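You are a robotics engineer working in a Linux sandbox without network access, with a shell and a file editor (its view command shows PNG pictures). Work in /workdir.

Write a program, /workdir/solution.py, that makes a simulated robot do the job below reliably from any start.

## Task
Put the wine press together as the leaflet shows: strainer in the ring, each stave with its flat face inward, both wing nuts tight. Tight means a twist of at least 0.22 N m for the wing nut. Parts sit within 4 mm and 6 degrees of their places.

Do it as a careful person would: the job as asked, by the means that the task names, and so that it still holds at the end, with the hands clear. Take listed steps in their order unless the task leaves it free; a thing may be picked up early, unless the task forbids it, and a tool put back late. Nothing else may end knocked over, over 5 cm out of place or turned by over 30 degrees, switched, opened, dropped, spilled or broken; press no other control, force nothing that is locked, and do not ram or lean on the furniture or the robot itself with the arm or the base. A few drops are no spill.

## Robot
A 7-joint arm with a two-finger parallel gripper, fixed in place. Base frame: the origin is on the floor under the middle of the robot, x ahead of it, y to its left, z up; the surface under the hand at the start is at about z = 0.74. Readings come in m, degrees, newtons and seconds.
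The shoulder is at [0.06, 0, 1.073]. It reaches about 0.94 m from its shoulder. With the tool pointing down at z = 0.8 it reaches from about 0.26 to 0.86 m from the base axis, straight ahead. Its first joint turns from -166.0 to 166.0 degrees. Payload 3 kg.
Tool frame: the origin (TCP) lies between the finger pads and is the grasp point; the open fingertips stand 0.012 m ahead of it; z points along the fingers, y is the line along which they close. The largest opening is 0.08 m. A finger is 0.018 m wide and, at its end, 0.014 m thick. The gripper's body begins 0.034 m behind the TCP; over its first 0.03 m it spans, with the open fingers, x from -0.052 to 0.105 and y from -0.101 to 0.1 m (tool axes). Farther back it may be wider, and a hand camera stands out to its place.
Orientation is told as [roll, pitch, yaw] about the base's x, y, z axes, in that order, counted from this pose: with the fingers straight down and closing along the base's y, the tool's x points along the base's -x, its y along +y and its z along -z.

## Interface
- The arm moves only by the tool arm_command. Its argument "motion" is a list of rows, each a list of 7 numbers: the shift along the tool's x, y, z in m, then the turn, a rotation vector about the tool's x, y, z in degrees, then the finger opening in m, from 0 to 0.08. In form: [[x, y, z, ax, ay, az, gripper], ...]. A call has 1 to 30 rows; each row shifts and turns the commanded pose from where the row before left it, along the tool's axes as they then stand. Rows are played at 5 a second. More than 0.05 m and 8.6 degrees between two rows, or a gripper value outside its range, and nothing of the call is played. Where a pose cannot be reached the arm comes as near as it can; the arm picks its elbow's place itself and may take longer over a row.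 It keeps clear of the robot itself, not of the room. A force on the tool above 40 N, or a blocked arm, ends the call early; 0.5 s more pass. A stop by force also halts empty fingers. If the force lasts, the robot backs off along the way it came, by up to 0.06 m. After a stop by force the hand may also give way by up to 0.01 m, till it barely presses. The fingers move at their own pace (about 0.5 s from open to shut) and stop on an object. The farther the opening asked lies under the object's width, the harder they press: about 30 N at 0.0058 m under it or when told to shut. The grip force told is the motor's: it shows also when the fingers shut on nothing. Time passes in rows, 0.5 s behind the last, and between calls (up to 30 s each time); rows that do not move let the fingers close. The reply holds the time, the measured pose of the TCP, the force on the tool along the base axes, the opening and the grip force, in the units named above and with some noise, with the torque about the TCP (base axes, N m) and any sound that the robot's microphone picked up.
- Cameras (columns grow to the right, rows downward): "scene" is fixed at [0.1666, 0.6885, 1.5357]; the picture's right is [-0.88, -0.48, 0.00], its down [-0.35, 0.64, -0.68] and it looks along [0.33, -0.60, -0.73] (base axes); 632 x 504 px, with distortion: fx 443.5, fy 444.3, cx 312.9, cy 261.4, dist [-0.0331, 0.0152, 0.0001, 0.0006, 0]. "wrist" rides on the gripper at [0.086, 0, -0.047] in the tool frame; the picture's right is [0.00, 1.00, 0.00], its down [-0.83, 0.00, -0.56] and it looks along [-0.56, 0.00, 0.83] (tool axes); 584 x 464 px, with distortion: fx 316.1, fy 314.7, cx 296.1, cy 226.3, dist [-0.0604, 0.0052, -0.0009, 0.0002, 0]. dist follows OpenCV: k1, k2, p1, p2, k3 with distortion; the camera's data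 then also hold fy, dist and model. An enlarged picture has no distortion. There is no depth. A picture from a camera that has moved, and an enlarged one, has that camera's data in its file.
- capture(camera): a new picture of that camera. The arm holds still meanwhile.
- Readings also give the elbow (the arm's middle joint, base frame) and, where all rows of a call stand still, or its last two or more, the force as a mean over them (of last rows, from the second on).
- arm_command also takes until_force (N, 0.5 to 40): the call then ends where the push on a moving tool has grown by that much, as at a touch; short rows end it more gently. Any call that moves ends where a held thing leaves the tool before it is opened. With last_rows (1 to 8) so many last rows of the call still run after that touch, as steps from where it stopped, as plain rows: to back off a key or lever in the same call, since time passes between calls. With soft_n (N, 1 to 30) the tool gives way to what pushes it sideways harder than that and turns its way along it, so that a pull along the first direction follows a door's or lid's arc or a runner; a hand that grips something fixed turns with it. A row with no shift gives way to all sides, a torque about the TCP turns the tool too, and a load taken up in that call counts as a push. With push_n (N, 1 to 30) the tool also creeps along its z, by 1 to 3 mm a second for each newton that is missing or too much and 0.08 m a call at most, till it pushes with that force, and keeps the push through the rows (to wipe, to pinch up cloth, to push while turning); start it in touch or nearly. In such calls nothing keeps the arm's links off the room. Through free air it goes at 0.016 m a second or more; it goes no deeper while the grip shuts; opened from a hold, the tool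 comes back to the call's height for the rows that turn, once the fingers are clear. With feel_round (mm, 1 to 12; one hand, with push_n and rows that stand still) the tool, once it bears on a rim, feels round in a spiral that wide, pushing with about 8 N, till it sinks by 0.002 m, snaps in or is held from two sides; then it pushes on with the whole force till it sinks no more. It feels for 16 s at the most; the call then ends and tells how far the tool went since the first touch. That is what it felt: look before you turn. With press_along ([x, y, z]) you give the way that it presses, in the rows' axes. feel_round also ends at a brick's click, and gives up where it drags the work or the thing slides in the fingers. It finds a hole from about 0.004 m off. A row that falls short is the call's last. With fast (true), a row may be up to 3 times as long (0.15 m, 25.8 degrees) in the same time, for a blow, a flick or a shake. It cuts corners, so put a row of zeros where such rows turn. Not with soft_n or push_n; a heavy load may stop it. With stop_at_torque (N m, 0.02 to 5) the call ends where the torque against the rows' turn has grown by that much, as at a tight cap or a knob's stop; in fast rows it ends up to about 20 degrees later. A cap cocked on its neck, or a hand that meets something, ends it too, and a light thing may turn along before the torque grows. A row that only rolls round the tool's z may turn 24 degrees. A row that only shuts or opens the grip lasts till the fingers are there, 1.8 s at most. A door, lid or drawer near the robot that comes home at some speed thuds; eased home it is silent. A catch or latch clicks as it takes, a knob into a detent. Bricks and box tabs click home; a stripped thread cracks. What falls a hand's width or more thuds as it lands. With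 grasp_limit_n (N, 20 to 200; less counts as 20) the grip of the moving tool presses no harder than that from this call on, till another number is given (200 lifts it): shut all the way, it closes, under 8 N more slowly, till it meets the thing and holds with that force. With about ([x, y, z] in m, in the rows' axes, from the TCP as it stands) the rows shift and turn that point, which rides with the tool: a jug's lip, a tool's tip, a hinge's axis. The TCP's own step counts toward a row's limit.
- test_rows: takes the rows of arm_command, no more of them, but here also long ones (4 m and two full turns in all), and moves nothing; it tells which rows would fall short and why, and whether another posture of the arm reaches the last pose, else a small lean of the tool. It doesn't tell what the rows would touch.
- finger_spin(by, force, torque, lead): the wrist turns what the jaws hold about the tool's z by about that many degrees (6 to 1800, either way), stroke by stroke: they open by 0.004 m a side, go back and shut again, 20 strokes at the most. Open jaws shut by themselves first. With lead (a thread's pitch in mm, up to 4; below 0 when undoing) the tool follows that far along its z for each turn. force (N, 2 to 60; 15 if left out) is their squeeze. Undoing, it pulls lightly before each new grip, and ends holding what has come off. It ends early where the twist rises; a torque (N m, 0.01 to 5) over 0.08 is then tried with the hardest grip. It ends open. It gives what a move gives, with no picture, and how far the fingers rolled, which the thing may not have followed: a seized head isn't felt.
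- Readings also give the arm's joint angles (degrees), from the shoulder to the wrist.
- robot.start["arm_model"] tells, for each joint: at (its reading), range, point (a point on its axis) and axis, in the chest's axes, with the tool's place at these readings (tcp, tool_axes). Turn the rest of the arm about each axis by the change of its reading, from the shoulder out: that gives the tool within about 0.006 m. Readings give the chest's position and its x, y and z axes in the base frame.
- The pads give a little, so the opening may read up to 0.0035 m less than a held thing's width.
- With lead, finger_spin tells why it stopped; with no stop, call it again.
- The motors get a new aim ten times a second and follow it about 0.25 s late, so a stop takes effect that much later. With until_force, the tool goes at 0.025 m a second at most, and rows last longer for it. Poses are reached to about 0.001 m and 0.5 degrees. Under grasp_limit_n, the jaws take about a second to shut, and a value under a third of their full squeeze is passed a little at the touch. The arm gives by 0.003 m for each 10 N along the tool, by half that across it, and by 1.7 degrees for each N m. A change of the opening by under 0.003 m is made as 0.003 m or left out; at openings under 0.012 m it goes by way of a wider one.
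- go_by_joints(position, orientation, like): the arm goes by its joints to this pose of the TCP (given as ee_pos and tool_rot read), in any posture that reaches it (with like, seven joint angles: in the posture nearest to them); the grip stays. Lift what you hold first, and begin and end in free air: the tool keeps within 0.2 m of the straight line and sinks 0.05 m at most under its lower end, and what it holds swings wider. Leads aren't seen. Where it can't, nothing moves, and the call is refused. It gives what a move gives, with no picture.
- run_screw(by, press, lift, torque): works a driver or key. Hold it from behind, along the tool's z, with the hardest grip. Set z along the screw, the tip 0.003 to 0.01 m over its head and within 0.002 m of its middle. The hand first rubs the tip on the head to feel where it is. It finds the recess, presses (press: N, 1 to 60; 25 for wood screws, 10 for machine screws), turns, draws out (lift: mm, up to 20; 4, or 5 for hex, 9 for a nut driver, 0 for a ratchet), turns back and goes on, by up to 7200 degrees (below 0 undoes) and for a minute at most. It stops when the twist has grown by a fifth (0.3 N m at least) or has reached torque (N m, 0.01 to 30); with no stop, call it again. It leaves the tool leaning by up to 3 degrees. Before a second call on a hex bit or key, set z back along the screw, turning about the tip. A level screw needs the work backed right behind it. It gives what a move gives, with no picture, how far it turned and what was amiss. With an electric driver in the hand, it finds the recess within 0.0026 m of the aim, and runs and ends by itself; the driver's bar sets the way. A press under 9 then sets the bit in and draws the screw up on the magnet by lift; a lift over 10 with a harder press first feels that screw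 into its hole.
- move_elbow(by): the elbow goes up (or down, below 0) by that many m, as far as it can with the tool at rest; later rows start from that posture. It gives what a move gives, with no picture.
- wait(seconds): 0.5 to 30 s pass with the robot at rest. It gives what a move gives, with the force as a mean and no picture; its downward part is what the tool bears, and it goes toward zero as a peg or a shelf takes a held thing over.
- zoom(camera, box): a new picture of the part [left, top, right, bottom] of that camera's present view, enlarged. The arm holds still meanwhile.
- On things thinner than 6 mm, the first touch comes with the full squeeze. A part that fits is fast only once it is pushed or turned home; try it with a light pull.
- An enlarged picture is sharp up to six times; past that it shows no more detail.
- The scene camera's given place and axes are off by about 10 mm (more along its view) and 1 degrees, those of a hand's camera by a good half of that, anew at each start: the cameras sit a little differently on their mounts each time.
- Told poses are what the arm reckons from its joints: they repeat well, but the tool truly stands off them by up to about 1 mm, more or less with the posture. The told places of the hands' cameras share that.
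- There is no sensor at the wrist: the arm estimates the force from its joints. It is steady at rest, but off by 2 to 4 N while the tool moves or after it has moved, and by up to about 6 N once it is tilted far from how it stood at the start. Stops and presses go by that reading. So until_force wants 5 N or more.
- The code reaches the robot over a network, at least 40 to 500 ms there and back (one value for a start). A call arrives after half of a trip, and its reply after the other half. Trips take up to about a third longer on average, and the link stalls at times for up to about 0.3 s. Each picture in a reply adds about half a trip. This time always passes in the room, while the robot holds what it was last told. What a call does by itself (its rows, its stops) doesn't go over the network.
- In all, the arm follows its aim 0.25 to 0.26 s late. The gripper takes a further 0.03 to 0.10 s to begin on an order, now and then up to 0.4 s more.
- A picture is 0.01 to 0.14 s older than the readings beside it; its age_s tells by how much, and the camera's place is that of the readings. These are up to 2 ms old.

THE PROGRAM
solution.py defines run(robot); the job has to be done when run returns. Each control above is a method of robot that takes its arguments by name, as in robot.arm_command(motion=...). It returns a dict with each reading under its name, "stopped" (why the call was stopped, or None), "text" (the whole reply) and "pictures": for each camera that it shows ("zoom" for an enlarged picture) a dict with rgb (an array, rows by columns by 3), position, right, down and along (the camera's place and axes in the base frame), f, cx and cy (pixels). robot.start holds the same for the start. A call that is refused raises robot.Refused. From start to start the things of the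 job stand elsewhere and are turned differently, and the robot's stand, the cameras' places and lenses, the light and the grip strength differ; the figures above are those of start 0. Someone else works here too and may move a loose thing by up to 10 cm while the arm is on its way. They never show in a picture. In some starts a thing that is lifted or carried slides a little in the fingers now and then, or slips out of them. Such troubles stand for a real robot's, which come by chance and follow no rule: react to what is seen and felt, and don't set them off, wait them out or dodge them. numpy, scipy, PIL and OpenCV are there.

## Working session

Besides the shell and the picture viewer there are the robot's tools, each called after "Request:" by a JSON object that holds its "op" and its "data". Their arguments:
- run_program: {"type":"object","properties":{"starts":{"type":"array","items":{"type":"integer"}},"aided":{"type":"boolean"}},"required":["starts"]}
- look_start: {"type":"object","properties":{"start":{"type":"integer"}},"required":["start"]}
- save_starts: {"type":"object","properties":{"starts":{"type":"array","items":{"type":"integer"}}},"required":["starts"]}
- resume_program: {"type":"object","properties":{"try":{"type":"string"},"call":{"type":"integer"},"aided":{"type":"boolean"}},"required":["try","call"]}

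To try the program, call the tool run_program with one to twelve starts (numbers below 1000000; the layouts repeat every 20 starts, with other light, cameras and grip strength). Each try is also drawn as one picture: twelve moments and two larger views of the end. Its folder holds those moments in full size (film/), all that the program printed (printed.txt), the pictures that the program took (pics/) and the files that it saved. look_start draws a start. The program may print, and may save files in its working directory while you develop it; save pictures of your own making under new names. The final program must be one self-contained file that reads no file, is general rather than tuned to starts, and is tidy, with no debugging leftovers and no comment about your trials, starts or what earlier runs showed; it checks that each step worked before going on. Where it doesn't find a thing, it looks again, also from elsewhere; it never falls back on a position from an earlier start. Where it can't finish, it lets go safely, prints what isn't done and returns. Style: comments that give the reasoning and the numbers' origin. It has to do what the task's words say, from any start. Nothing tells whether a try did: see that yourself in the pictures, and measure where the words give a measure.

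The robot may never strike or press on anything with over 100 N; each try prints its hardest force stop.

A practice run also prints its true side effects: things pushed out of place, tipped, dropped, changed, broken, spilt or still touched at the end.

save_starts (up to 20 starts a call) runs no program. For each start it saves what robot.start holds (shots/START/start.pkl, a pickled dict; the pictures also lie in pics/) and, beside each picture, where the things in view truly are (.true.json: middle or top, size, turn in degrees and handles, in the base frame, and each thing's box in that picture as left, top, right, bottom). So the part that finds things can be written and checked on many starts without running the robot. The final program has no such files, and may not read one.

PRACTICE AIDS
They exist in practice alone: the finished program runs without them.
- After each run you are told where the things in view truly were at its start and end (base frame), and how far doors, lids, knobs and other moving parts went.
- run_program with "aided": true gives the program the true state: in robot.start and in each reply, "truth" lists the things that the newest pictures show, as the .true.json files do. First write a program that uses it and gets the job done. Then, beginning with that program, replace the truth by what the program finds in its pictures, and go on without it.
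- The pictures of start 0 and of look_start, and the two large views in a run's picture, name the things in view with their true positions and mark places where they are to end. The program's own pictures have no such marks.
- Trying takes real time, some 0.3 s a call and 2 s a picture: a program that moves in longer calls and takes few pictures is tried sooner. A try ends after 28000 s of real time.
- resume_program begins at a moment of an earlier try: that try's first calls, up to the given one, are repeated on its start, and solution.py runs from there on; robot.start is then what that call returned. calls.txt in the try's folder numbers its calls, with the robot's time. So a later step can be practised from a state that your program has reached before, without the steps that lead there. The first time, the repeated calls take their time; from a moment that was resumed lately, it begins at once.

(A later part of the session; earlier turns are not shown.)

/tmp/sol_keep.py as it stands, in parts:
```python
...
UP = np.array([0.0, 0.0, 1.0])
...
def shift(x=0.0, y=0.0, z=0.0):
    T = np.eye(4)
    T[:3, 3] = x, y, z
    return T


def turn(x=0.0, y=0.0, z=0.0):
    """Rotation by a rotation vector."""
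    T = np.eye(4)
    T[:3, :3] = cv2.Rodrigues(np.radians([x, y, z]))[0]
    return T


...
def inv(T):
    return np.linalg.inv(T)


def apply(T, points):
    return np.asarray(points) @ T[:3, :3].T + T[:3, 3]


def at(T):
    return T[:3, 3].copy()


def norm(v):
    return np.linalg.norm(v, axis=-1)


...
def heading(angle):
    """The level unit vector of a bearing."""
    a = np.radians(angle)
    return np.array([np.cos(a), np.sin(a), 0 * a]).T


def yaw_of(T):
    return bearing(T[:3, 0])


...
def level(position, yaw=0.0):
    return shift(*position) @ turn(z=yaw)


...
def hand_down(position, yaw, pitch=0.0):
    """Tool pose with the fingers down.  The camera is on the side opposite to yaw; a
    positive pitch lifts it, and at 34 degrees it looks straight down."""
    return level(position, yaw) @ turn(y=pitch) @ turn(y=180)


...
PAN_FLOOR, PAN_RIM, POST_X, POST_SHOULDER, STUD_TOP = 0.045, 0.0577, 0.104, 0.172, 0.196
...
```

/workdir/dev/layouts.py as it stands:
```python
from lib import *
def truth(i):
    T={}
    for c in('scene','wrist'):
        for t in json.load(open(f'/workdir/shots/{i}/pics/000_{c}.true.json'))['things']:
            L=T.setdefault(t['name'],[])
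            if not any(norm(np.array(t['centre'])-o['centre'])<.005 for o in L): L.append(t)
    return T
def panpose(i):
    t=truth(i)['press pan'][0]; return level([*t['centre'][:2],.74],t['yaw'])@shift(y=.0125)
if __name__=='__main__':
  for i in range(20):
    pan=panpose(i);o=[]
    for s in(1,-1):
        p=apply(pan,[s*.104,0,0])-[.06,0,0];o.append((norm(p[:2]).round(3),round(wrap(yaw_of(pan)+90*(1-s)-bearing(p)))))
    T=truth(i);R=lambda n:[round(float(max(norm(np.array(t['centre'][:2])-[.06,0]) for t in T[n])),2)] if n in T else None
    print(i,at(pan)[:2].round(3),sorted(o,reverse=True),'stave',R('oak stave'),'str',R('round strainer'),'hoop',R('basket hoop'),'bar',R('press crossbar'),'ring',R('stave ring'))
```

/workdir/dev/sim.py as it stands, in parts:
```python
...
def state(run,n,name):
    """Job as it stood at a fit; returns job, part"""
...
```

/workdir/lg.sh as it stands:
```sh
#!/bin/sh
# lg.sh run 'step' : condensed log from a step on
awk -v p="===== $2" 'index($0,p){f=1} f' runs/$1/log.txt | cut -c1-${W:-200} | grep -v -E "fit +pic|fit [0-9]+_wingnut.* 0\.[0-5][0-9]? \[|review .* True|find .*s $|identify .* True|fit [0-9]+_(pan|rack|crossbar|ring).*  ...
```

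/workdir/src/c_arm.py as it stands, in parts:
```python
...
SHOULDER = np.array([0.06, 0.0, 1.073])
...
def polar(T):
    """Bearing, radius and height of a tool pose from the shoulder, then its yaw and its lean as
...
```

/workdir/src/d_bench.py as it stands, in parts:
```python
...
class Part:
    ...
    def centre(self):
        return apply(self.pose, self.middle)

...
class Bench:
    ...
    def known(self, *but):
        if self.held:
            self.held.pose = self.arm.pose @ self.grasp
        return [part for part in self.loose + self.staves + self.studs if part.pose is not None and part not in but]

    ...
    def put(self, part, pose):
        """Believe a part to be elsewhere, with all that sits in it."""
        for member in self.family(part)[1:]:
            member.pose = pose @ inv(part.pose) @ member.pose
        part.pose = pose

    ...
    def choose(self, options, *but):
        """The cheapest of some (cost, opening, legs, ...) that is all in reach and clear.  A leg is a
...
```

```bash
cd /workdir && W=220 ./lg.sh 034_start15 "wing nut 1 0" | head -60
```

```text
1128.0 ===== wing nut 1 0
1128.0   choose 0.2s cost 0 open 0.027 [[0.5, -0.05, 0.03, 34.0]]
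1131.5   fit 453_wingnut pic 231  0.82 [ 0.1 -0.2  0. ][0.  0.  0.5] [[0.3309 0.3721 0.7405] yaw -32.2 lean 0.0]
1131.5   fit 454_wingnut pic 231  0.82 [ 0.1 -0.2  0. ][ 0.   0.  -3.5] [[0.3309 0.3721 0.7404] yaw -32.2 lean 0.0]
1131.5   choose 3.1s cost 15 open 0.058 [[0.46, 3.82, 0.0, -0.0], [0.79, 134.4, 0.0, 0.0]]
1138.3   fit 464_wingnut pic 233  0.73 [-0.   0.3 -0.1][0.  0.  0.2] [[0.3309 0.3724 0.7404] yaw -32.0 lean 0.0]
1143.8   fit 465_wingnut pic 234  0.78 [ 0.  -0.  -0.3][0. 0. 0.] [[0.3309 0.3723 0.7401] yaw -32.0 lean 0.0]
1147.7   feel False left [ 0.   0.1 -0.2] | p [0.3309 0.3722 0.7693] pol [4. 0. 0.] F [0.7, 0.3, 1.6] T [-0.02, 0.17, 0.11] w 0.058 
1150.2   grip 0.0 24.7 | p [0.3309 0.3722 0.7692] pol [4. 0. 0.] F [0.7, 0.3, 1.7] T [-0.01, 0.2, 0.12] w 0.0449 
1151.6 take wing nut 14s 
1151.6   choose 0.5s cost 0 open 0.051 [[0.79, 134.12, -0.14, 0.0]]
1159.4   fit 466_wingnut pic 235 HELD 0.83 [-0.8 -0.6 -3.2][ 0.3 -0.8 -1.6] [[0.6422 0.5142 1.0181] yaw 134.2 lean 1.1]
1159.4   fit 472_stud pic 238  0.78 [-0.1  0.1  0. ][0. 0. 0.] [[0.6557 0.5262 0.9358] yaw 45.7 lean 0.0]
1159.4 bring  10s 
1164.1   fit 473_wingnut pic 239 HELD 0.76 [ 0.2  0.  -0.2][-0.3  0.6 -0.8] [[0.6556 0.5266 0.943 ] yaw 135.0 lean 1.0]
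1164.1   fit 477_stud pic 241  0.71 [1.1 0.9 0. ][0. 0. 0.] [[0.6569 0.5271 0.936 ] yaw 45.9 lean 0.0]
1168.7   feel True left [ 0.5  1.  -3.1] | p [0.6571 0.5269 0.9667] pol [184.   0.  -0.] F [-0.8, -0.4, 1.2] T [-0.08, -0.04, -0.07] w 0.0449 stopped in row 2: the force on the tool changed by
1174.8   STOP 5 {'until_force': 5} | p [0.6566 0.5261 0.9656] pol [135.  -0.   0.] F [-1.0, -0.6, 1.1] T [-0.07, -0.13, -0.03] w 0.0449 stopped in row 5: the force on the tool changed by
1176.8 thread_takes  17s True
1176.8 set_in  39s 
1179.2   grip 0.057 0.0 | p [0.6565 0.5261 0.9656] pol [134.  -0.  -0.] F [-0.3, 0.3, 1.6] T [-0.08, -0.06, 0.03] w 0.057 
1180.6 let_go  4s 
1180.6   choose 0.1s cost 0 open 0.080 [[0.79, 149.57, -7.6, -12.93]]
1183.4   fit 479_wingnut pic 243  0.81 [-1.5 -1.3  0.3][0.  0.  0.2] [[0.6556 0.5257 0.9331] yaw 86.2 lean 0.0]
1183.4   fit 480_wingnut pic 243  0.8 [-1.8 -1.4  2.6][0.  0.  0.1] [[0.6553 0.5256 0.9322] yaw 86.1 lean 0.0]
1183.4 see_nut wing nut 4s 0.0068250790851408505
1183.4   choose 4.6s cost 12 open 0.080 [[0.76, 201.15, -23.67, -0.36]]
1195.3   feel False left [-0.6 -0.7 -0.5] | p [0.592  0.5532 0.9423] pol [201. -23.  -1.] F [1.2, -1.2, 2.1] T [0.11, 0.13, 0.05] w 0.0799 
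1222.0 crank wing nut 73s (True, np.float64(-273.84970802326586))
1222.0   choose 0.1s cost 0 open 0.080 [[0.78, 180.02, 0.0, -15.0]]
1226.9   fit 492_wingnut pic 245  0.88 [ 0.3  0.5 -3.4][ 0.   0.  -2.2] [[0.656  0.5262 0.9296] yaw 83.9 lean 0.0]
1226.9   fit 493_wingnut pic 245  0.85 [ 0.   0.2 -1.4][ 0.   0.  -1.8] [[0.6557 0.5259 0.9282] yaw 84.3 lean 0.0]
1226.9   fit 494_wingnut pic 245  0.72 [ 0.8  1.3 -1.6][ 0.   0.  27.9] [[0.6565 0.527  0.9314] yaw 84.0 lean 0.0]
1226.9   fit 495_wingnut pic 245  0.86 [ 0.   0.2 -1.4][ 0.   0.  28.1] [[0.6557 0.5259 0.9282] yaw 84.3 lean 0.0]
1226.9   fit 497_wingnut pic 245  0.86 [ 0.   0.2 -1.4][  0.    0.  -31.9] [[0.6557 0.5259 0.9282] yaw 84.3 lean 0.0]
1226.9 see_nut wing nut 5s 0.0034438318501150977
1226.9   choose 5.4s cost 6 open 0.080 [[0.76, 187.78, -16.84, 3.88]]
1238.2   feel False left [-0.3  0.3 -0.5] | p [0.5978 0.5663 0.9497] pol [186.  -9.   0.] F [1.4, -0.7, 3.3] T [0.07, 0.18, 0.03] w 0.0799 
1251.0   STOP 70 {'until_force': 9} | p [0.5982 0.5615 0.9468] pol [185. -10.   1.] F [1.8, -0.1, 1.7] T [0.01, 0.27, -0.06] w 0.0799 stopped in row 7: the force on the tool changed by
1252.1 crank wing nut 42s (False, np.float64(-216.07094443615932))
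1252.1   choose 0.3s cost 0 open 0.080 [[0.78, 180.02, 0.0, -15.0]]
1256.2   fit 505_wingnut pic 247  0.79 [-0.2  0.  -2. ][  0.    0.  -17.8] [[0.6561 0.5263 0.9276] yaw 126.2 lean 0.0]
1256.2   fit 506_wingnut pic 247  0.81 [-0.4 -0.4 -1.7][  0.   0. -18.] [[0.6559 0.5259 0.9262] yaw 126.0 lean 0.0]
1256.2   fit 507_wingnut pic 247  0.8 [-0.3 -0.1 -2.5][ 0.   0.  12.2] [[0.656  0.5261 0.9271] yaw 126.1 lean 0.0]
1256.2   fit 508_wingnut pic 247  0.81 [-0.4 -0.3 -1.3][ 0.   0.  12.1] [[0.6559 0.526  0.9265] yaw 126.0 lean 0.0]
1256.2 see_nut wing nut 6s 6.824584956044433e-07
1256.2 !! choose no pose of the hand is both in reach and clear
1256.2 !! tighten no pose of the hand is both in reach and clear
1260.1 recover  1s 
1260.1 ===== wing nut 1 1
1260.1   choose 0.1s cost 0 open 0.080 [[0.78, 180.02, 0.0, -15.0]]
1262.0   fit 518_wingnut pic 249  0.82 [ 0.2 -0.  -0.5][0. 0. 0.] [[0.6559 0.5258 0.9256] yaw 126.0 lean 0.0]
1262.0   fit 519_wingnut pic 249  0.82 [ 0.2 -0.  -0.5][0. 0. 0.] [[0.6559 0.5258 0.9256] yaw 126.0 lean 0.0]
1262.0   fit 520_wingnut pic 249  0.82 [ 0.2  0.  -0.5][ 0.  0. 30.] [[0.6559 0.5258 0.9257] yaw 126.0 lean 0.0]
1262.0   fit 521_wingnut pic 249  0.82 [ 0.2  0.  -0.5][ 0.  0. 30.] [[0.6559 0.5258 0.9256] yaw 126.0 lean 0.0]
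1262.0 see_nut wing nut 3s -0.000501411279336117
1262.0   choose 4.4s cost 12 open 0.080 [[0.76, 201.93, -26.07, 1.38]]
1273.6   feel False left [ 0.5 -0.3 -0.1] | p [0.5893 0.5407 0.934 ] pol [201. -25.   2.] F [1.5, 0.5, 0.8] T [-0.09, 0.23, -0.01] w 0.0799 
1275.1   STOP 38 {'until_force': 9} | p [0.5911 0.5518 0.9345] pol [200. -24.  -1.] F [0.8, -1.6, 1.4] T [-0.04, 0.3, -0.07] w 0.0799 stopped in row 4: the force on the tool changed by
1276.3 crank wing nut 12s (False, np.float64(125.97522339119257))
```

```bash
cd /workdir/dev && python3 layouts.py; sed -n '/^def solve_camera/,/^$/p' ../src/b_vision.py; cat ../src/b_vision.py | sed -n 1,258p | grep -n "def \|^class "
```

```text
0 [ 0.5   -0.038] [(np.float64(0.537), 21), (np.float64(0.351), -147)] stave [0.7] str [0.34] hoop [0.49] bar None ring [0.34]
1 [0.373 0.448] [(np.float64(0.594), 58), (np.float64(0.514), -102)] stave [0.73] str [0.41] hoop [0.66] bar None ring [0.54]
2 [0.386 0.302] [(np.float64(0.497), -54), (np.float64(0.411), 102)] stave [0.73] str [0.67] hoop [0.59] bar None ring [0.44]
3 [0.356 0.376] [(np.float64(0.495), 75), (np.float64(0.485), -80)] stave [0.72] str [0.66] hoop [0.66] bar None ring [0.48]
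4 [0.307 0.295] [(np.float64(0.471), -30), (np.float64(0.31), 130)] stave [0.66] str [0.37] hoop [0.59] bar None ring [0.45]
5 [ 0.493 -0.034] [(np.float64(0.539), -1), (np.float64(0.331), 178)] stave [0.72] str [0.5] hoop [0.57] bar None ring [0.41]
6 [0.46  0.346] [(np.float64(0.633), 3), (np.float64(0.425), -176)] stave [0.78] str [0.8] hoop [0.61] bar None ring [0.53]
7 [0.375 0.422] [(np.float64(0.568), 62), (np.float64(0.504), -97)] stave [0.7] str [0.46] hoop [0.69] bar None ring [0.51]
8 [0.37 0.44] [(np.float64(0.627), -29), (np.float64(0.455), 139)] stave [0.73] str [0.45] hoop [0.71] bar None ring [0.57]
9 [0.577 0.096] [(np.float64(0.56), 66), (np.float64(0.512), -92)] stave [0.72] str [0.39] hoop [0.68] bar None ring [0.51]
10 [ 0.361 -0.351] [(np.float64(0.567), 2), (np.float64(0.359), -177)] stave [0.78] str [0.48] hoop [0.54] bar None ring [0.42]
11 [0.326 0.382] [(np.float64(0.499), 65), (np.float64(0.453), -90)] stave [0.71] str [0.65] hoop [0.67] bar None ring [0.49]
12 [ 0.51  -0.041] [(np.float64(0.556), 4), (np.float64(0.348), -173)] stave [0.77] str [0.44] hoop [0.58] bar None ring [0.37]
13 [0.313 0.437] [(np.float64(0.544), 63), (np.float64(0.485), -95)] stave [0.66] str [0.4] hoop [0.71] bar None ring [0.54]
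14 [0.447 0.416] [(np.float64(0.602), 66), (np.float64(0.552), -93)] stave [0.8] str [0.56] hoop [0.64] bar None ring [0.51]
15 [0.583 0.454] [(np.float64(0.796), 4), (np.float64(0.589), -174)] stave [0.77] str [0.5] hoop [0.63] bar None ring [0.47]
16 [0.409 0.436] [(np.float64(0.663), -4), (np.float64(0.455), 175)] stave [0.72] str [0.43] hoop [0.65] bar None ring [0.54]
17 [0.405 0.43 ] [(np.float64(0.588), 65), (np.float64(0.534), -94)] stave [0.74] str [0.44] hoop [0.63] bar None ring [0.48]
18 [0.383 0.419] [(np.float64(0.633), -2), (np.float64(0.425), 177)] stave [0.64] str [0.74] hoop [0.66] bar None ring [0.59]
19 [0.378 0.484] [(np.float64(0.602), 72), (np.float64(0.575), -87)] stave [0.82] str [0.75] hoop [0.72] bar None ring [0.58]
def solve_camera(pictures, shapes, poses, height):
    """The camera's correction and the pose of a level thing, from pictures of it in which it seemed
    to have the given poses.  height is what is told of the table."""
    marks = []
    for picture, pose in zip(pictures, poses):
        edges = Edges(picture, place(shapes, pose))
        offsets, found = edges.nearest(2)
        pixels = edges.pixels + offsets[:, None] * edges.normals
        marks.append((apply(inv(pose), edges.points[found]), pixels[found], edges.normals[found]))
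    guess = level([*at(poses[0])[:2], height], yaw_of(poses[0]))
    # Likely sizes: the mount's error as the robot's data give it, the thing's pose, and what
    # the arm's own reckoning is off by in each view.
    scale = np.r_[[0.005] * 3, [0.7] * 3, 0.01, 0.01, 0.002, 0, 0, 5, [0.0004] * 3 * len(pictures)]

5:class Picture:
9:    def __init__(self, data, correction=(0,) * 6):
23:    def correct(self, correction):
27:    def project(self, points):
38:    def inside(self, pixels, margin=2):
41:    def sample(self, pixels):
45:    def pixel_size(self, point):
49:def chroma(log):
54:def material(name, tint):
66:def flat_view(picture, centre, reach, cell):
77:class Stencil:
82:    def __init__(self, body, height, colour, period, blind=(), cell=0.003):
97:    def matches(self, picture, table_chroma, centre, radius, count=3):
117:def contrast(change):
122:class Edges:
125:    def __init__(self, picture, body, others=()):
143:    def strengths(self, reach):
150:    def nearest(self, reach):
160:    def borne_out(self):
166:    def slopes(self, frame, spread):
175:def best_guess(views, frame, spread, width):
200:def fit(pictures, body, frame, spread, others=()):
209:    def motion():
214:    def views():
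235:def solve_camera(pictures, shapes, poses, height):
249:    def misses(x):
```

```bash
cd /workdir && cat src/b_vision.py
```

```text
# --------------------------------------------------------------------------- vision

class Picture:
    """A picture with its camera's pose.  correction is what the calibration found wrong
    with the told pose, as a step in the camera's own axes."""

    def __init__(self, data, correction=(0,) * 6):
        u, _, v = np.linalg.svd(np.column_stack([data["right"], data["down"], data["along"]]))
        self.told = shift(*data["position"])
        self.told[:3, :3] = u @ v
        self.focal = np.array([data["f"], data.get("fy", data["f"])])
        self.centre = np.array([data["cx"], data["cy"]])
        self.dist = data.get("dist")
        self.size = np.array(data["rgb"].shape[1::-1])
        # Logarithms make steps of colour independent of the exposure; 16 keeps the grain
        # of dark places down.
        self.log = np.log(cv2.GaussianBlur(data["rgb"].astype(np.float32), (0, 0), 0.7) + 16)
        self.screen = []   # the hand, where it stands before the lens
        self.correct(correction)

    def correct(self, correction):
        self.pose = self.told @ step(correction)
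        self.eye = at(self.pose)

    def project(self, points):
        X = (np.asarray(points) - self.eye) @ self.pose[:3, :3]
        x = X[..., :2] / np.maximum(X[..., 2:], 1e-3)
        if self.dist is not None:
            k1, k2, p1, p2, _ = self.dist
            u, v = x[..., :1], x[..., 1:]
            r = np.minimum(u * u + v * v, 2.0)   # the polynomial is void outside the picture
            x = x * (1 + k1 * r + k2 * r * r) + np.concatenate(
                [2 * p1 * u * v + p2 * (r + 2 * u * u), p1 * (r + 2 * v * v) + 2 * p2 * u * v], -1).clip(-0.01, 0.01)
        return x * self.focal + self.centre

    def inside(self, pixels, margin=2):
        return np.all((pixels > margin) & (pixels < self.size - 1 - margin), axis=-1)

    def sample(self, pixels):
        grid = np.clip(pixels, -10, 5000).astype(np.float32)
        return cv2.remap(self.log, grid[..., 0], grid[..., 1], cv2.INTER_LINEAR, borderMode=cv2.BORDER_REPLICATE)

    def pixel_size(self, point):
        return norm(point - self.eye) / self.focal[0]


def chroma(log):
    """Red over green and green over blue."""
    return np.stack([log[..., 0] - log[..., 1], log[..., 1] - log[..., 2]], -1)


def material(name, tint):
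    """How much a chroma, counted from the table's, is that of a material (0 to 1).  The red
    paint lies near (0.7, -0.1), oak and the rack near (0.1, 0.25), and the grey of steel and
    card near (-0.17, -0.05)."""
    red, yellow = tint[..., 0], tint[..., 1]
    if name == "red":
        return np.clip((red - yellow - 0.15) / 0.2, 0, 1)
    if name == "wood":
        return np.clip((yellow - 0.1) / 0.12, 0, 1) * np.clip((0.5 - red) / 0.15, 0, 1)
    return np.clip((-red - 0.04) / 0.07, 0, 1) * np.clip((0.16 - yellow) / 0.08, 0, 1)


def flat_view(picture, centre, reach, cell):
    """The colours on a level square round centre, where it is seen, and the cells' places."""
    span = np.arange(-int(reach / cell), int(reach / cell) + 1) * cell
    points = np.stack([*np.meshgrid(span, span), np.zeros((len(span),) * 2)], -1) + centre
    pixels = picture.project(points)
    seen = picture.inside(pixels)
    if picture.screen:
        seen[seen] = ~hidden(points[seen], picture.eye, picture.screen)
    return picture.sample(pixels), seen, points


class Stencil:
    """What a thing looks like from above: its material inside its section at some height, and
    none in a band round that.  period is the turn after which the section repeats, and within
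    the body blind it may look like anything."""

    def __init__(self, body, height, colour, period, blind=(), cell=0.003):
        self.height, self.colour = height, colour
        size = max(norm(apply(pose @ inv(shape.pose), shape.surface(0.01))[:, :2]).max() for shape, pose in body)
        self.cell = min(cell, size / 16)
        self.reach = size + 5 * self.cell
        self.yaws = np.arange(0, period, np.degrees(2.5 * self.cell / size)) if period else [0.0]
        span = np.arange(-int(self.reach / self.cell), int(self.reach / self.cell) + 1) * self.cell
        grid = np.stack([*np.meshgrid(span, span), np.full((len(span),) * 2, height)], -1)
        self.kernels = []
        for yaw in self.yaws:
            turned = apply(turn(z=-yaw), grid)
            d = np.where(distance(turned, blind) < 0, np.inf, distance(turned, body)) / self.cell
            inner, band = d < 0, (d > 2) & (d < 5)
            self.kernels.append((inner / inner.sum() - band / band.sum()).astype(np.float32))

    def matches(self, picture, table_chroma, centre, radius, count=3):
        """The best (score, pose) within radius of a point of the table; 1 is a perfect score."""
        colours, seen, points = flat_view(picture, centre + UP * self.height, radius + self.reach, self.cell)
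        # What is out of sight speaks neither for nor against a match.
        found = np.where(seen, material(self.colour, chroma(colours) - table_chroma), 0.3).astype(np.float32)
        scores = np.array([cv2.filter2D(found, -1, kernel) for kernel in self.kernels])
        best, which = scores.max(0), scores.argmax(0)
        best[norm(points[..., :2] - centre[:2]) > radius] = -1
        out = []
        for _ in range(count):
            index = np.unravel_index(best.argmax(), best.shape)
            out.append((float(best[index]), level([*points[index][:2], centre[2]], self.yaws[which[index]])))
            best[norm(points - points[index]) < 0.7 * self.reach] = -1
        return out


FAINTEST_EDGE = 0.04   # change of log colour per pixel; the grain of the wood stays under it
FEWEST_POINTS = 12     # of an outline; fewer would fit anywhere


def contrast(change):
    """The size of a step of log colour.  Shadows change all channels alike, so chroma counts extra."""
    return np.hypot(norm(change), 2 * norm(chroma(change)))


class Edges:
    """The edges of a body that a picture should show: points, and their normals in the picture."""

    def __init__(self, picture, body, others=()):
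        self.picture = picture
        spacing = 7 * picture.pixel_size(at(body[0][1]))
        rows = []
        for shape, pose in body:
            if shape.edges:
                local = shape.outline(apply(inv(pose), picture.eye), spacing)
                rows.append(np.c_[apply(pose, local[:, :3]), local[:, 3:] @ pose[:3, :3].T])
        points, tangents = np.hsplit(np.vstack(rows), 2)
        pixels = picture.project(points)
        along = picture.project(points + 1e-4 * tangents) - pixels
        # An edge that points at the camera shows too little of itself.
        keep = picture.inside(pixels, 4) & (norm(along) > 0.25e-4 / picture.pixel_size(points))
        keep[keep] = ~hidden(points[keep], picture.eye, [*body, *others, *picture.screen])
        self.points, self.pixels = points[keep], pixels[keep]
        self.along = along[keep] / norm(along[keep])[:, None]
        self.normals = self.along[:, ::-1] * [1, -1]

    def strengths(self, reach):
        """Offsets along the normals, in half pixels, and the step of colour at each."""
        offsets = np.arange(-2 * int(reach) - 3, 2 * int(reach) + 4) / 2
        across = self.pixels[:, None] + offsets[:, None] * self.normals[:, None]
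        colours = sum(self.picture.sample(across + k * self.along[:, None]) for k in (-2, 0, 2)) / 3
        return offsets[1:-1], contrast(colours[:, 2:] - colours[:, :-2])

    def nearest(self, reach):
        """The offset of the clearest step near each point, and whether there is one."""
        offsets, g = self.strengths(reach)
        peak = (g[:, 1:-1] >= g[:, :-2]) & (g[:, 1:-1] >= g[:, 2:])
        i = np.argmax(np.sqrt(g[:, 1:-1]) * peak * np.exp(-0.5 * (offsets[1:-1] / reach) ** 2), 1) + 1
        k = np.arange(len(g))
        before, top, after = g[k, i - 1], g[k, i], g[k, i + 1]
        fine = np.clip((before - after) / (before - 2 * top + after - 1e-9), -1, 1) / 4
        return offsets[i] + fine, peak[k, i - 1] & (top > FAINTEST_EDGE)

    def borne_out(self):
        """For each point, whether the picture shows a step within 0.35 mm or a pixel of it."""
        limit = max(1.0, 0.00035 / self.picture.pixel_size(self.points[0]))
        offsets, found = self.nearest(2.5 * limit)
        return found & (np.abs(offsets) < limit)

    def slopes(self, frame, spread):
        """How far the points move along their normals for a hundredth of each spread, per spread."""
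        columns = []
        for d in np.diag(spread)[spread > 0]:
            there = self.picture.project(apply(frame @ step(d / 100) @ inv(frame), self.points))
            columns.append(100 * ((there - self.pixels) * self.normals).sum(1))
        return np.column_stack(columns)


def best_guess(views, frame, spread, width):
    """Try a cloud of motions, narrowed round the best again and again, and return the one that
    lays most points of the views' edges on steps of colour."""
    slopes = np.vstack([edges.slopes(frame, spread) for edges in views])
    reach = min(60.0, 2 * width * np.percentile(norm(slopes), 90) + 3)
    offsets, g = zip(*(edges.strengths(reach) for edges in views))
    offsets, g = offsets[0], np.vstack(g)
    g = (g / (g + 2 * FAINTEST_EDGE)).astype(np.float32)
    random = np.random.default_rng(0)
    dof, rows = slopes.shape[1], np.arange(len(g))
    parents = np.zeros((1, dof))
    while True:
        blur = 0.2 * width * np.median(norm(slopes))
        cloud = parents[random.integers(len(parents), size=1200)] + width * random.normal(size=(1200, dof))
        cloud = np.vstack([parents, cloud])
        wide = cv2.dilate(g, np.ones((1, 2 * int(blur) + 1)))
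        wide = cv2.GaussianBlur(wide, (0, 1), max(blur, 0.5), sigmaY=0.01)
        index = np.clip(np.rint(2 * (cloud @ slopes.T - offsets[0])), 0, len(offsets) - 1).astype(int)
        score = wide[rows, index].mean(1) - 0.002 * (cloud ** 2).sum(1)
        parents = cloud[np.argsort(-score)[:20]]
        if blur < 0.4:
            return parents[0]
        width *= 0.4


def fit(pictures, body, frame, spread, others=()):
    """The motion that lays a body's edges on the pictures, and the agreement then: the share of
    its visible edges that they show.

    spread says how far the body may be off: a shift and a turn in the axes of frame, with
    zeros for what is known."""
    spread = np.array(spread, float)
    total = np.zeros(np.count_nonzero(spread))

    def motion():
        d = np.zeros(6)
        d[spread > 0] = total * spread[spread > 0]
        return frame @ step(d) @ inv(frame)

    def views():
        seen = [Edges(picture, moved(body, motion()), others) for picture in pictures]
        return [edges for edges in seen if len(edges.points) >= FEWEST_POINTS]

    for width in (1.0, 0.3):
        if seen := views():
            total = total + best_guess(seen, frame, spread, width)
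    for reach in (3.0, 2.0, 1.5):
        if not (seen := views()):
            return np.eye(4), 0.0
        offsets, found = np.hstack([edges.nearest(reach) for edges in seen])
        slopes = np.vstack([edges.slopes(frame, spread) for edges in seen])[found > 0]
        offsets, change = offsets[found > 0], np.zeros(len(total))
        for _ in range(5):   # least squares that gives little weight to far points
            weighted = slopes.T / (1 + (3 * (offsets - slopes @ change) / reach) ** 2)
            change = np.linalg.solve(weighted @ slopes + 2 * np.eye(len(total)), weighted @ offsets - 2 * total)
        total = total + change
    borne = [edges.borne_out() for edges in views()]
    return motion(), float(np.concatenate(borne).mean()) if borne else 0.0


def solve_camera(pictures, shapes, poses, height):
    """The camera's correction and the pose of a level thing, from pictures of it in which it seemed
    to have the given poses.  height is what is told of the table."""
    marks = []
    for picture, pose in zip(pictures, poses):
        edges = Edges(picture, place(shapes, pose))
        offsets, found = edges.nearest(2)
        pixels = edges.pixels + offsets[:, None] * edges.normals
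        marks.append((apply(inv(pose), edges.points[found]), pixels[found], edges.normals[found]))
    guess = level([*at(poses[0])[:2], height], yaw_of(poses[0]))
    # Likely sizes: the mount's error as the robot's data give it, the thing's pose, and what
    # the arm's own reckoning is off by in each view.
    scale = np.r_[[0.005] * 3, [0.7] * 3, 0.01, 0.01, 0.002, 0, 0, 5, [0.0004] * 3 * len(pictures)]

    def misses(x):
        values, out = x * scale, [x]
        for picture, (points, pixels, normals), wander in zip(pictures, marks, values[12:].reshape(-1, 3)):
            picture.correct(values[:6])
            there = picture.project(apply(guess @ step(values[6:12]), points) + wander)
            out.append(np.arctan(((there - pixels) * normals).sum(1)))
        return np.concatenate(out)

    best = least_squares(misses, np.zeros(len(scale))).x * scale
    return best[:6], guess @ step(best[6:12]), np.abs(best[12:]).max()
```

```bash
cd /workdir/dev && cat > t24.py <<'EOF'
from sim import *
import io, contextlib as cl
j,p=state('034_start15',249,'wing nut')
for s in j.studs: s.carrier=j.pan
print(at(p.pose),[at(s.pose) for s in j.studs])
def opts(nut,raise_,back):
    for half, lean, way in itertools.product((0, 180), range(0, 48, 8), range(0, 360, 30)):
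        hand = turn(*lean * heading(way)) @ hand_down([0, 0, 0], yaw_of(nut.pose) + half - 90 + 32 + 0.4 * lean)
        tool = shift(*at(nut.pose) + (0.016+raise_) * UP) @ hand @ shift(z=-0.004)
        yield (0.2 * lean, 0.054, [[tool @ shift(z=-back), tool]])
for raise_,back in ((0,.07),(0,.025),(.004,.025),(.008,.025)):
    row=[]
    for yaw in range(0,180,15):
        p.pose=level(at(p.pose),yaw+6)
        try: r=j.choose(opts(p,raise_,back),p); row.append(str(polar(r[2][0][1])[3:].round().astype(int).tolist()))
        except Stuck: row.append('-')
    print(raise_,back,row)
EOF
python3 t24.py
```

```text
[0.6555 0.5253 0.925 ] [array([0.6557, 0.5258, 0.9357]), array([0.5108, 0.3772, 0.9357])]
0 0.07 ['-', '-', '-', '-', '-', '-', '-', '-', '-', '-', '-', '-']
0 0.025 ['-', '-', '-', '-', '-', '-', '-', '-', '-', '-', '-', '-']
0.004 0.025 ['-', '-', '-', '[-42, 16, -3]', '[-30, 8, -2]', '[174, -30, -10]', '-', '-', '-', '[48, -15, -5]', '-', '-']
0.008 0.025 ['-', '-', '[-54, 24, -5]', '[-42, 16, -3]', '[-27, -15, -5]', '[-9, -23, -8]', '-', '[21, 24, -5]', '[30, -8, -3]', '[48, -15, -5]', '[66, -23, -8]', '-']
```

```bash
cd /workdir/dev && cat > t24.py <<'EOF'
from sim import *
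import io, contextlib as cl
j,p=state('034_start15',249,'wing nut')
for s in j.studs: s.carrier=j.pan
for q in j.known():
    if norm((q.centre()-j.pan.centre())[:2])<.125 and q is not j.pan: q.carrier=j.pan
    elif q is not j.pan: q.pose=None
j.fixtures=[]
def opts(nut,raises,back,leans):
    for half, lean, way, raise_ in itertools.product((0, 180), leans, range(0, 360, 30),raises):
        hand = turn(*lean * heading(way)) @ hand_down([0, 0, 0], yaw_of(nut.pose) + half - 90 + 32 + 0.4 * lean)
        tool = shift(*at(nut.pose) + (0.016+raise_) * UP) @ hand @ shift(z=-0.004)
        yield (0.2 * lean+3000*raise_, 0.054, [[tool @ shift(z=-back), tool]],raise_)
P0=j.pan.pose
for r,d in eval(sys.argv[1]):
    stud=j.studs[0]; b=40
    pose=level((SHOULDER+r*heading(b))*[1,1,0]+[0,0,j.table],b+d)@shift(-POST_X)
    if apply(inv(j.pan.pose),at(p.pose))[0]<0: pose=pose@turn(z=180)
    j.put(j.pan,pose)
    row=[]
    for yaw in range(0,180,15):
        p.pose=level(at(p.pose),yaw+b)
        try: x=j.choose(opts(p,(0,.004,.008),.03,range(0,48,8)),p); row.append(f'{x[3]*1e3:.0f}/{norm(polar(x[2][0][1])[4:]):.0f}')
        except Stuck: row.append('-')
    print(r,d,round(polar(p.pose)[1],3),row,flush=True)
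EOF
(python3 t24.py "[(.775,0),(.755,0),(.735,0),(.7,0),(.65,0),(.33,180),(.3,180),(.3,130)]" &  python3 t24.py "[(.795,30),(.775,30),(.755,30),(.775,-30),(.775,60),(.755,60),(.72,30),(.28,160)]"; wait) 2>&1
```

```text
0.795 30 0.794 ['-', '-', '-', '4/16', '0/24', '8/32', '-', '-', '0/8', '0/16', '0/24', '4/40']
0.775 0 0.774 ['4/16', '0/8', '0/0', '-', '4/32', '0/8', '0/8', '0/16', '4/16', '-', '8/32', '8/24']
0.775 30 0.774 ['-', '-', '8/8', '0/16', '0/0', '8/16', '-', '0/8', '0/8', '0/16', '0/24', '4/40']
0.755 0 0.754 ['0/16', '0/8', '0/0', '8/32', '0/24', '0/8', '0/8', '0/16', '0/24', '-', '0/24', '0/16']
0.755 30 0.754 ['-', '8/16', '4/8', '0/16', '0/8', '0/32', '0/40', '0/8', '0/8', '0/16', '0/16', '4/40']
0.735 0 0.734 ['0/16', '0/8', '0/8', '4/32', '0/24', '0/8', '0/8', '0/8', '0/16', '4/40', '0/24', '0/16']
0.7 0 0.699 ['0/16', '0/8', '0/8', '0/24', '0/24', '0/8', '0/8', '0/16', '0/16', '0/40', '0/24', '0/16']
0.775 -30 0.774 ['0/0', '4/32', '0/24', '0/8', '0/8', '4/8', '-', '0/40', '0/24', '0/16', '0/16', '0/8']
0.65 0 0.649 ['0/16', '0/8', '0/8', '0/24', '0/24', '0/8', '0/8', '0/16', '0/16', '0/40', '0/24', '0/16']
0.775 60 0.774 ['0/16', '0/40', '-', '-', '0/16', '0/16', '0/8', '0/40', '0/40', '0/40', '0/8', '0/16']
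0.33 180 0.331 ['0/16', '0/8', '0/0', '4/32', '0/24', '0/8', '4/16', '0/8', '0/24', '0/40', '0/24', '0/16']
0.755 60 0.754 ['0/16', '0/40', '-', '8/24', '0/16', '0/8', '0/8', '0/40', '0/40', '0/8', '0/8', '0/16']
0.72 30 0.719 ['8/32', '0/16', '0/16', '0/8', '0/8', '0/40', '0/40', '0/8', '0/8', '0/16', '0/16', '0/40']
0.3 180 0.301 ['4/16', '0/8', '0/0', '8/32', '4/32', '0/8', '8/32', '8/32', '0/24', '4/40', '8/32', '8/24']
0.28 160 0.281 ['0/8', '8/32', '0/32', '0/16', '4/16', '8/8', '-', '-', '0/40', '0/24', '0/24', '0/16']
0.3 130 0.3 ['0/32', '0/16', '0/8', '0/16', '4/8', '0/40', '0/40', '0/24', '0/24', '0/16', '0/8', '0/40']
```

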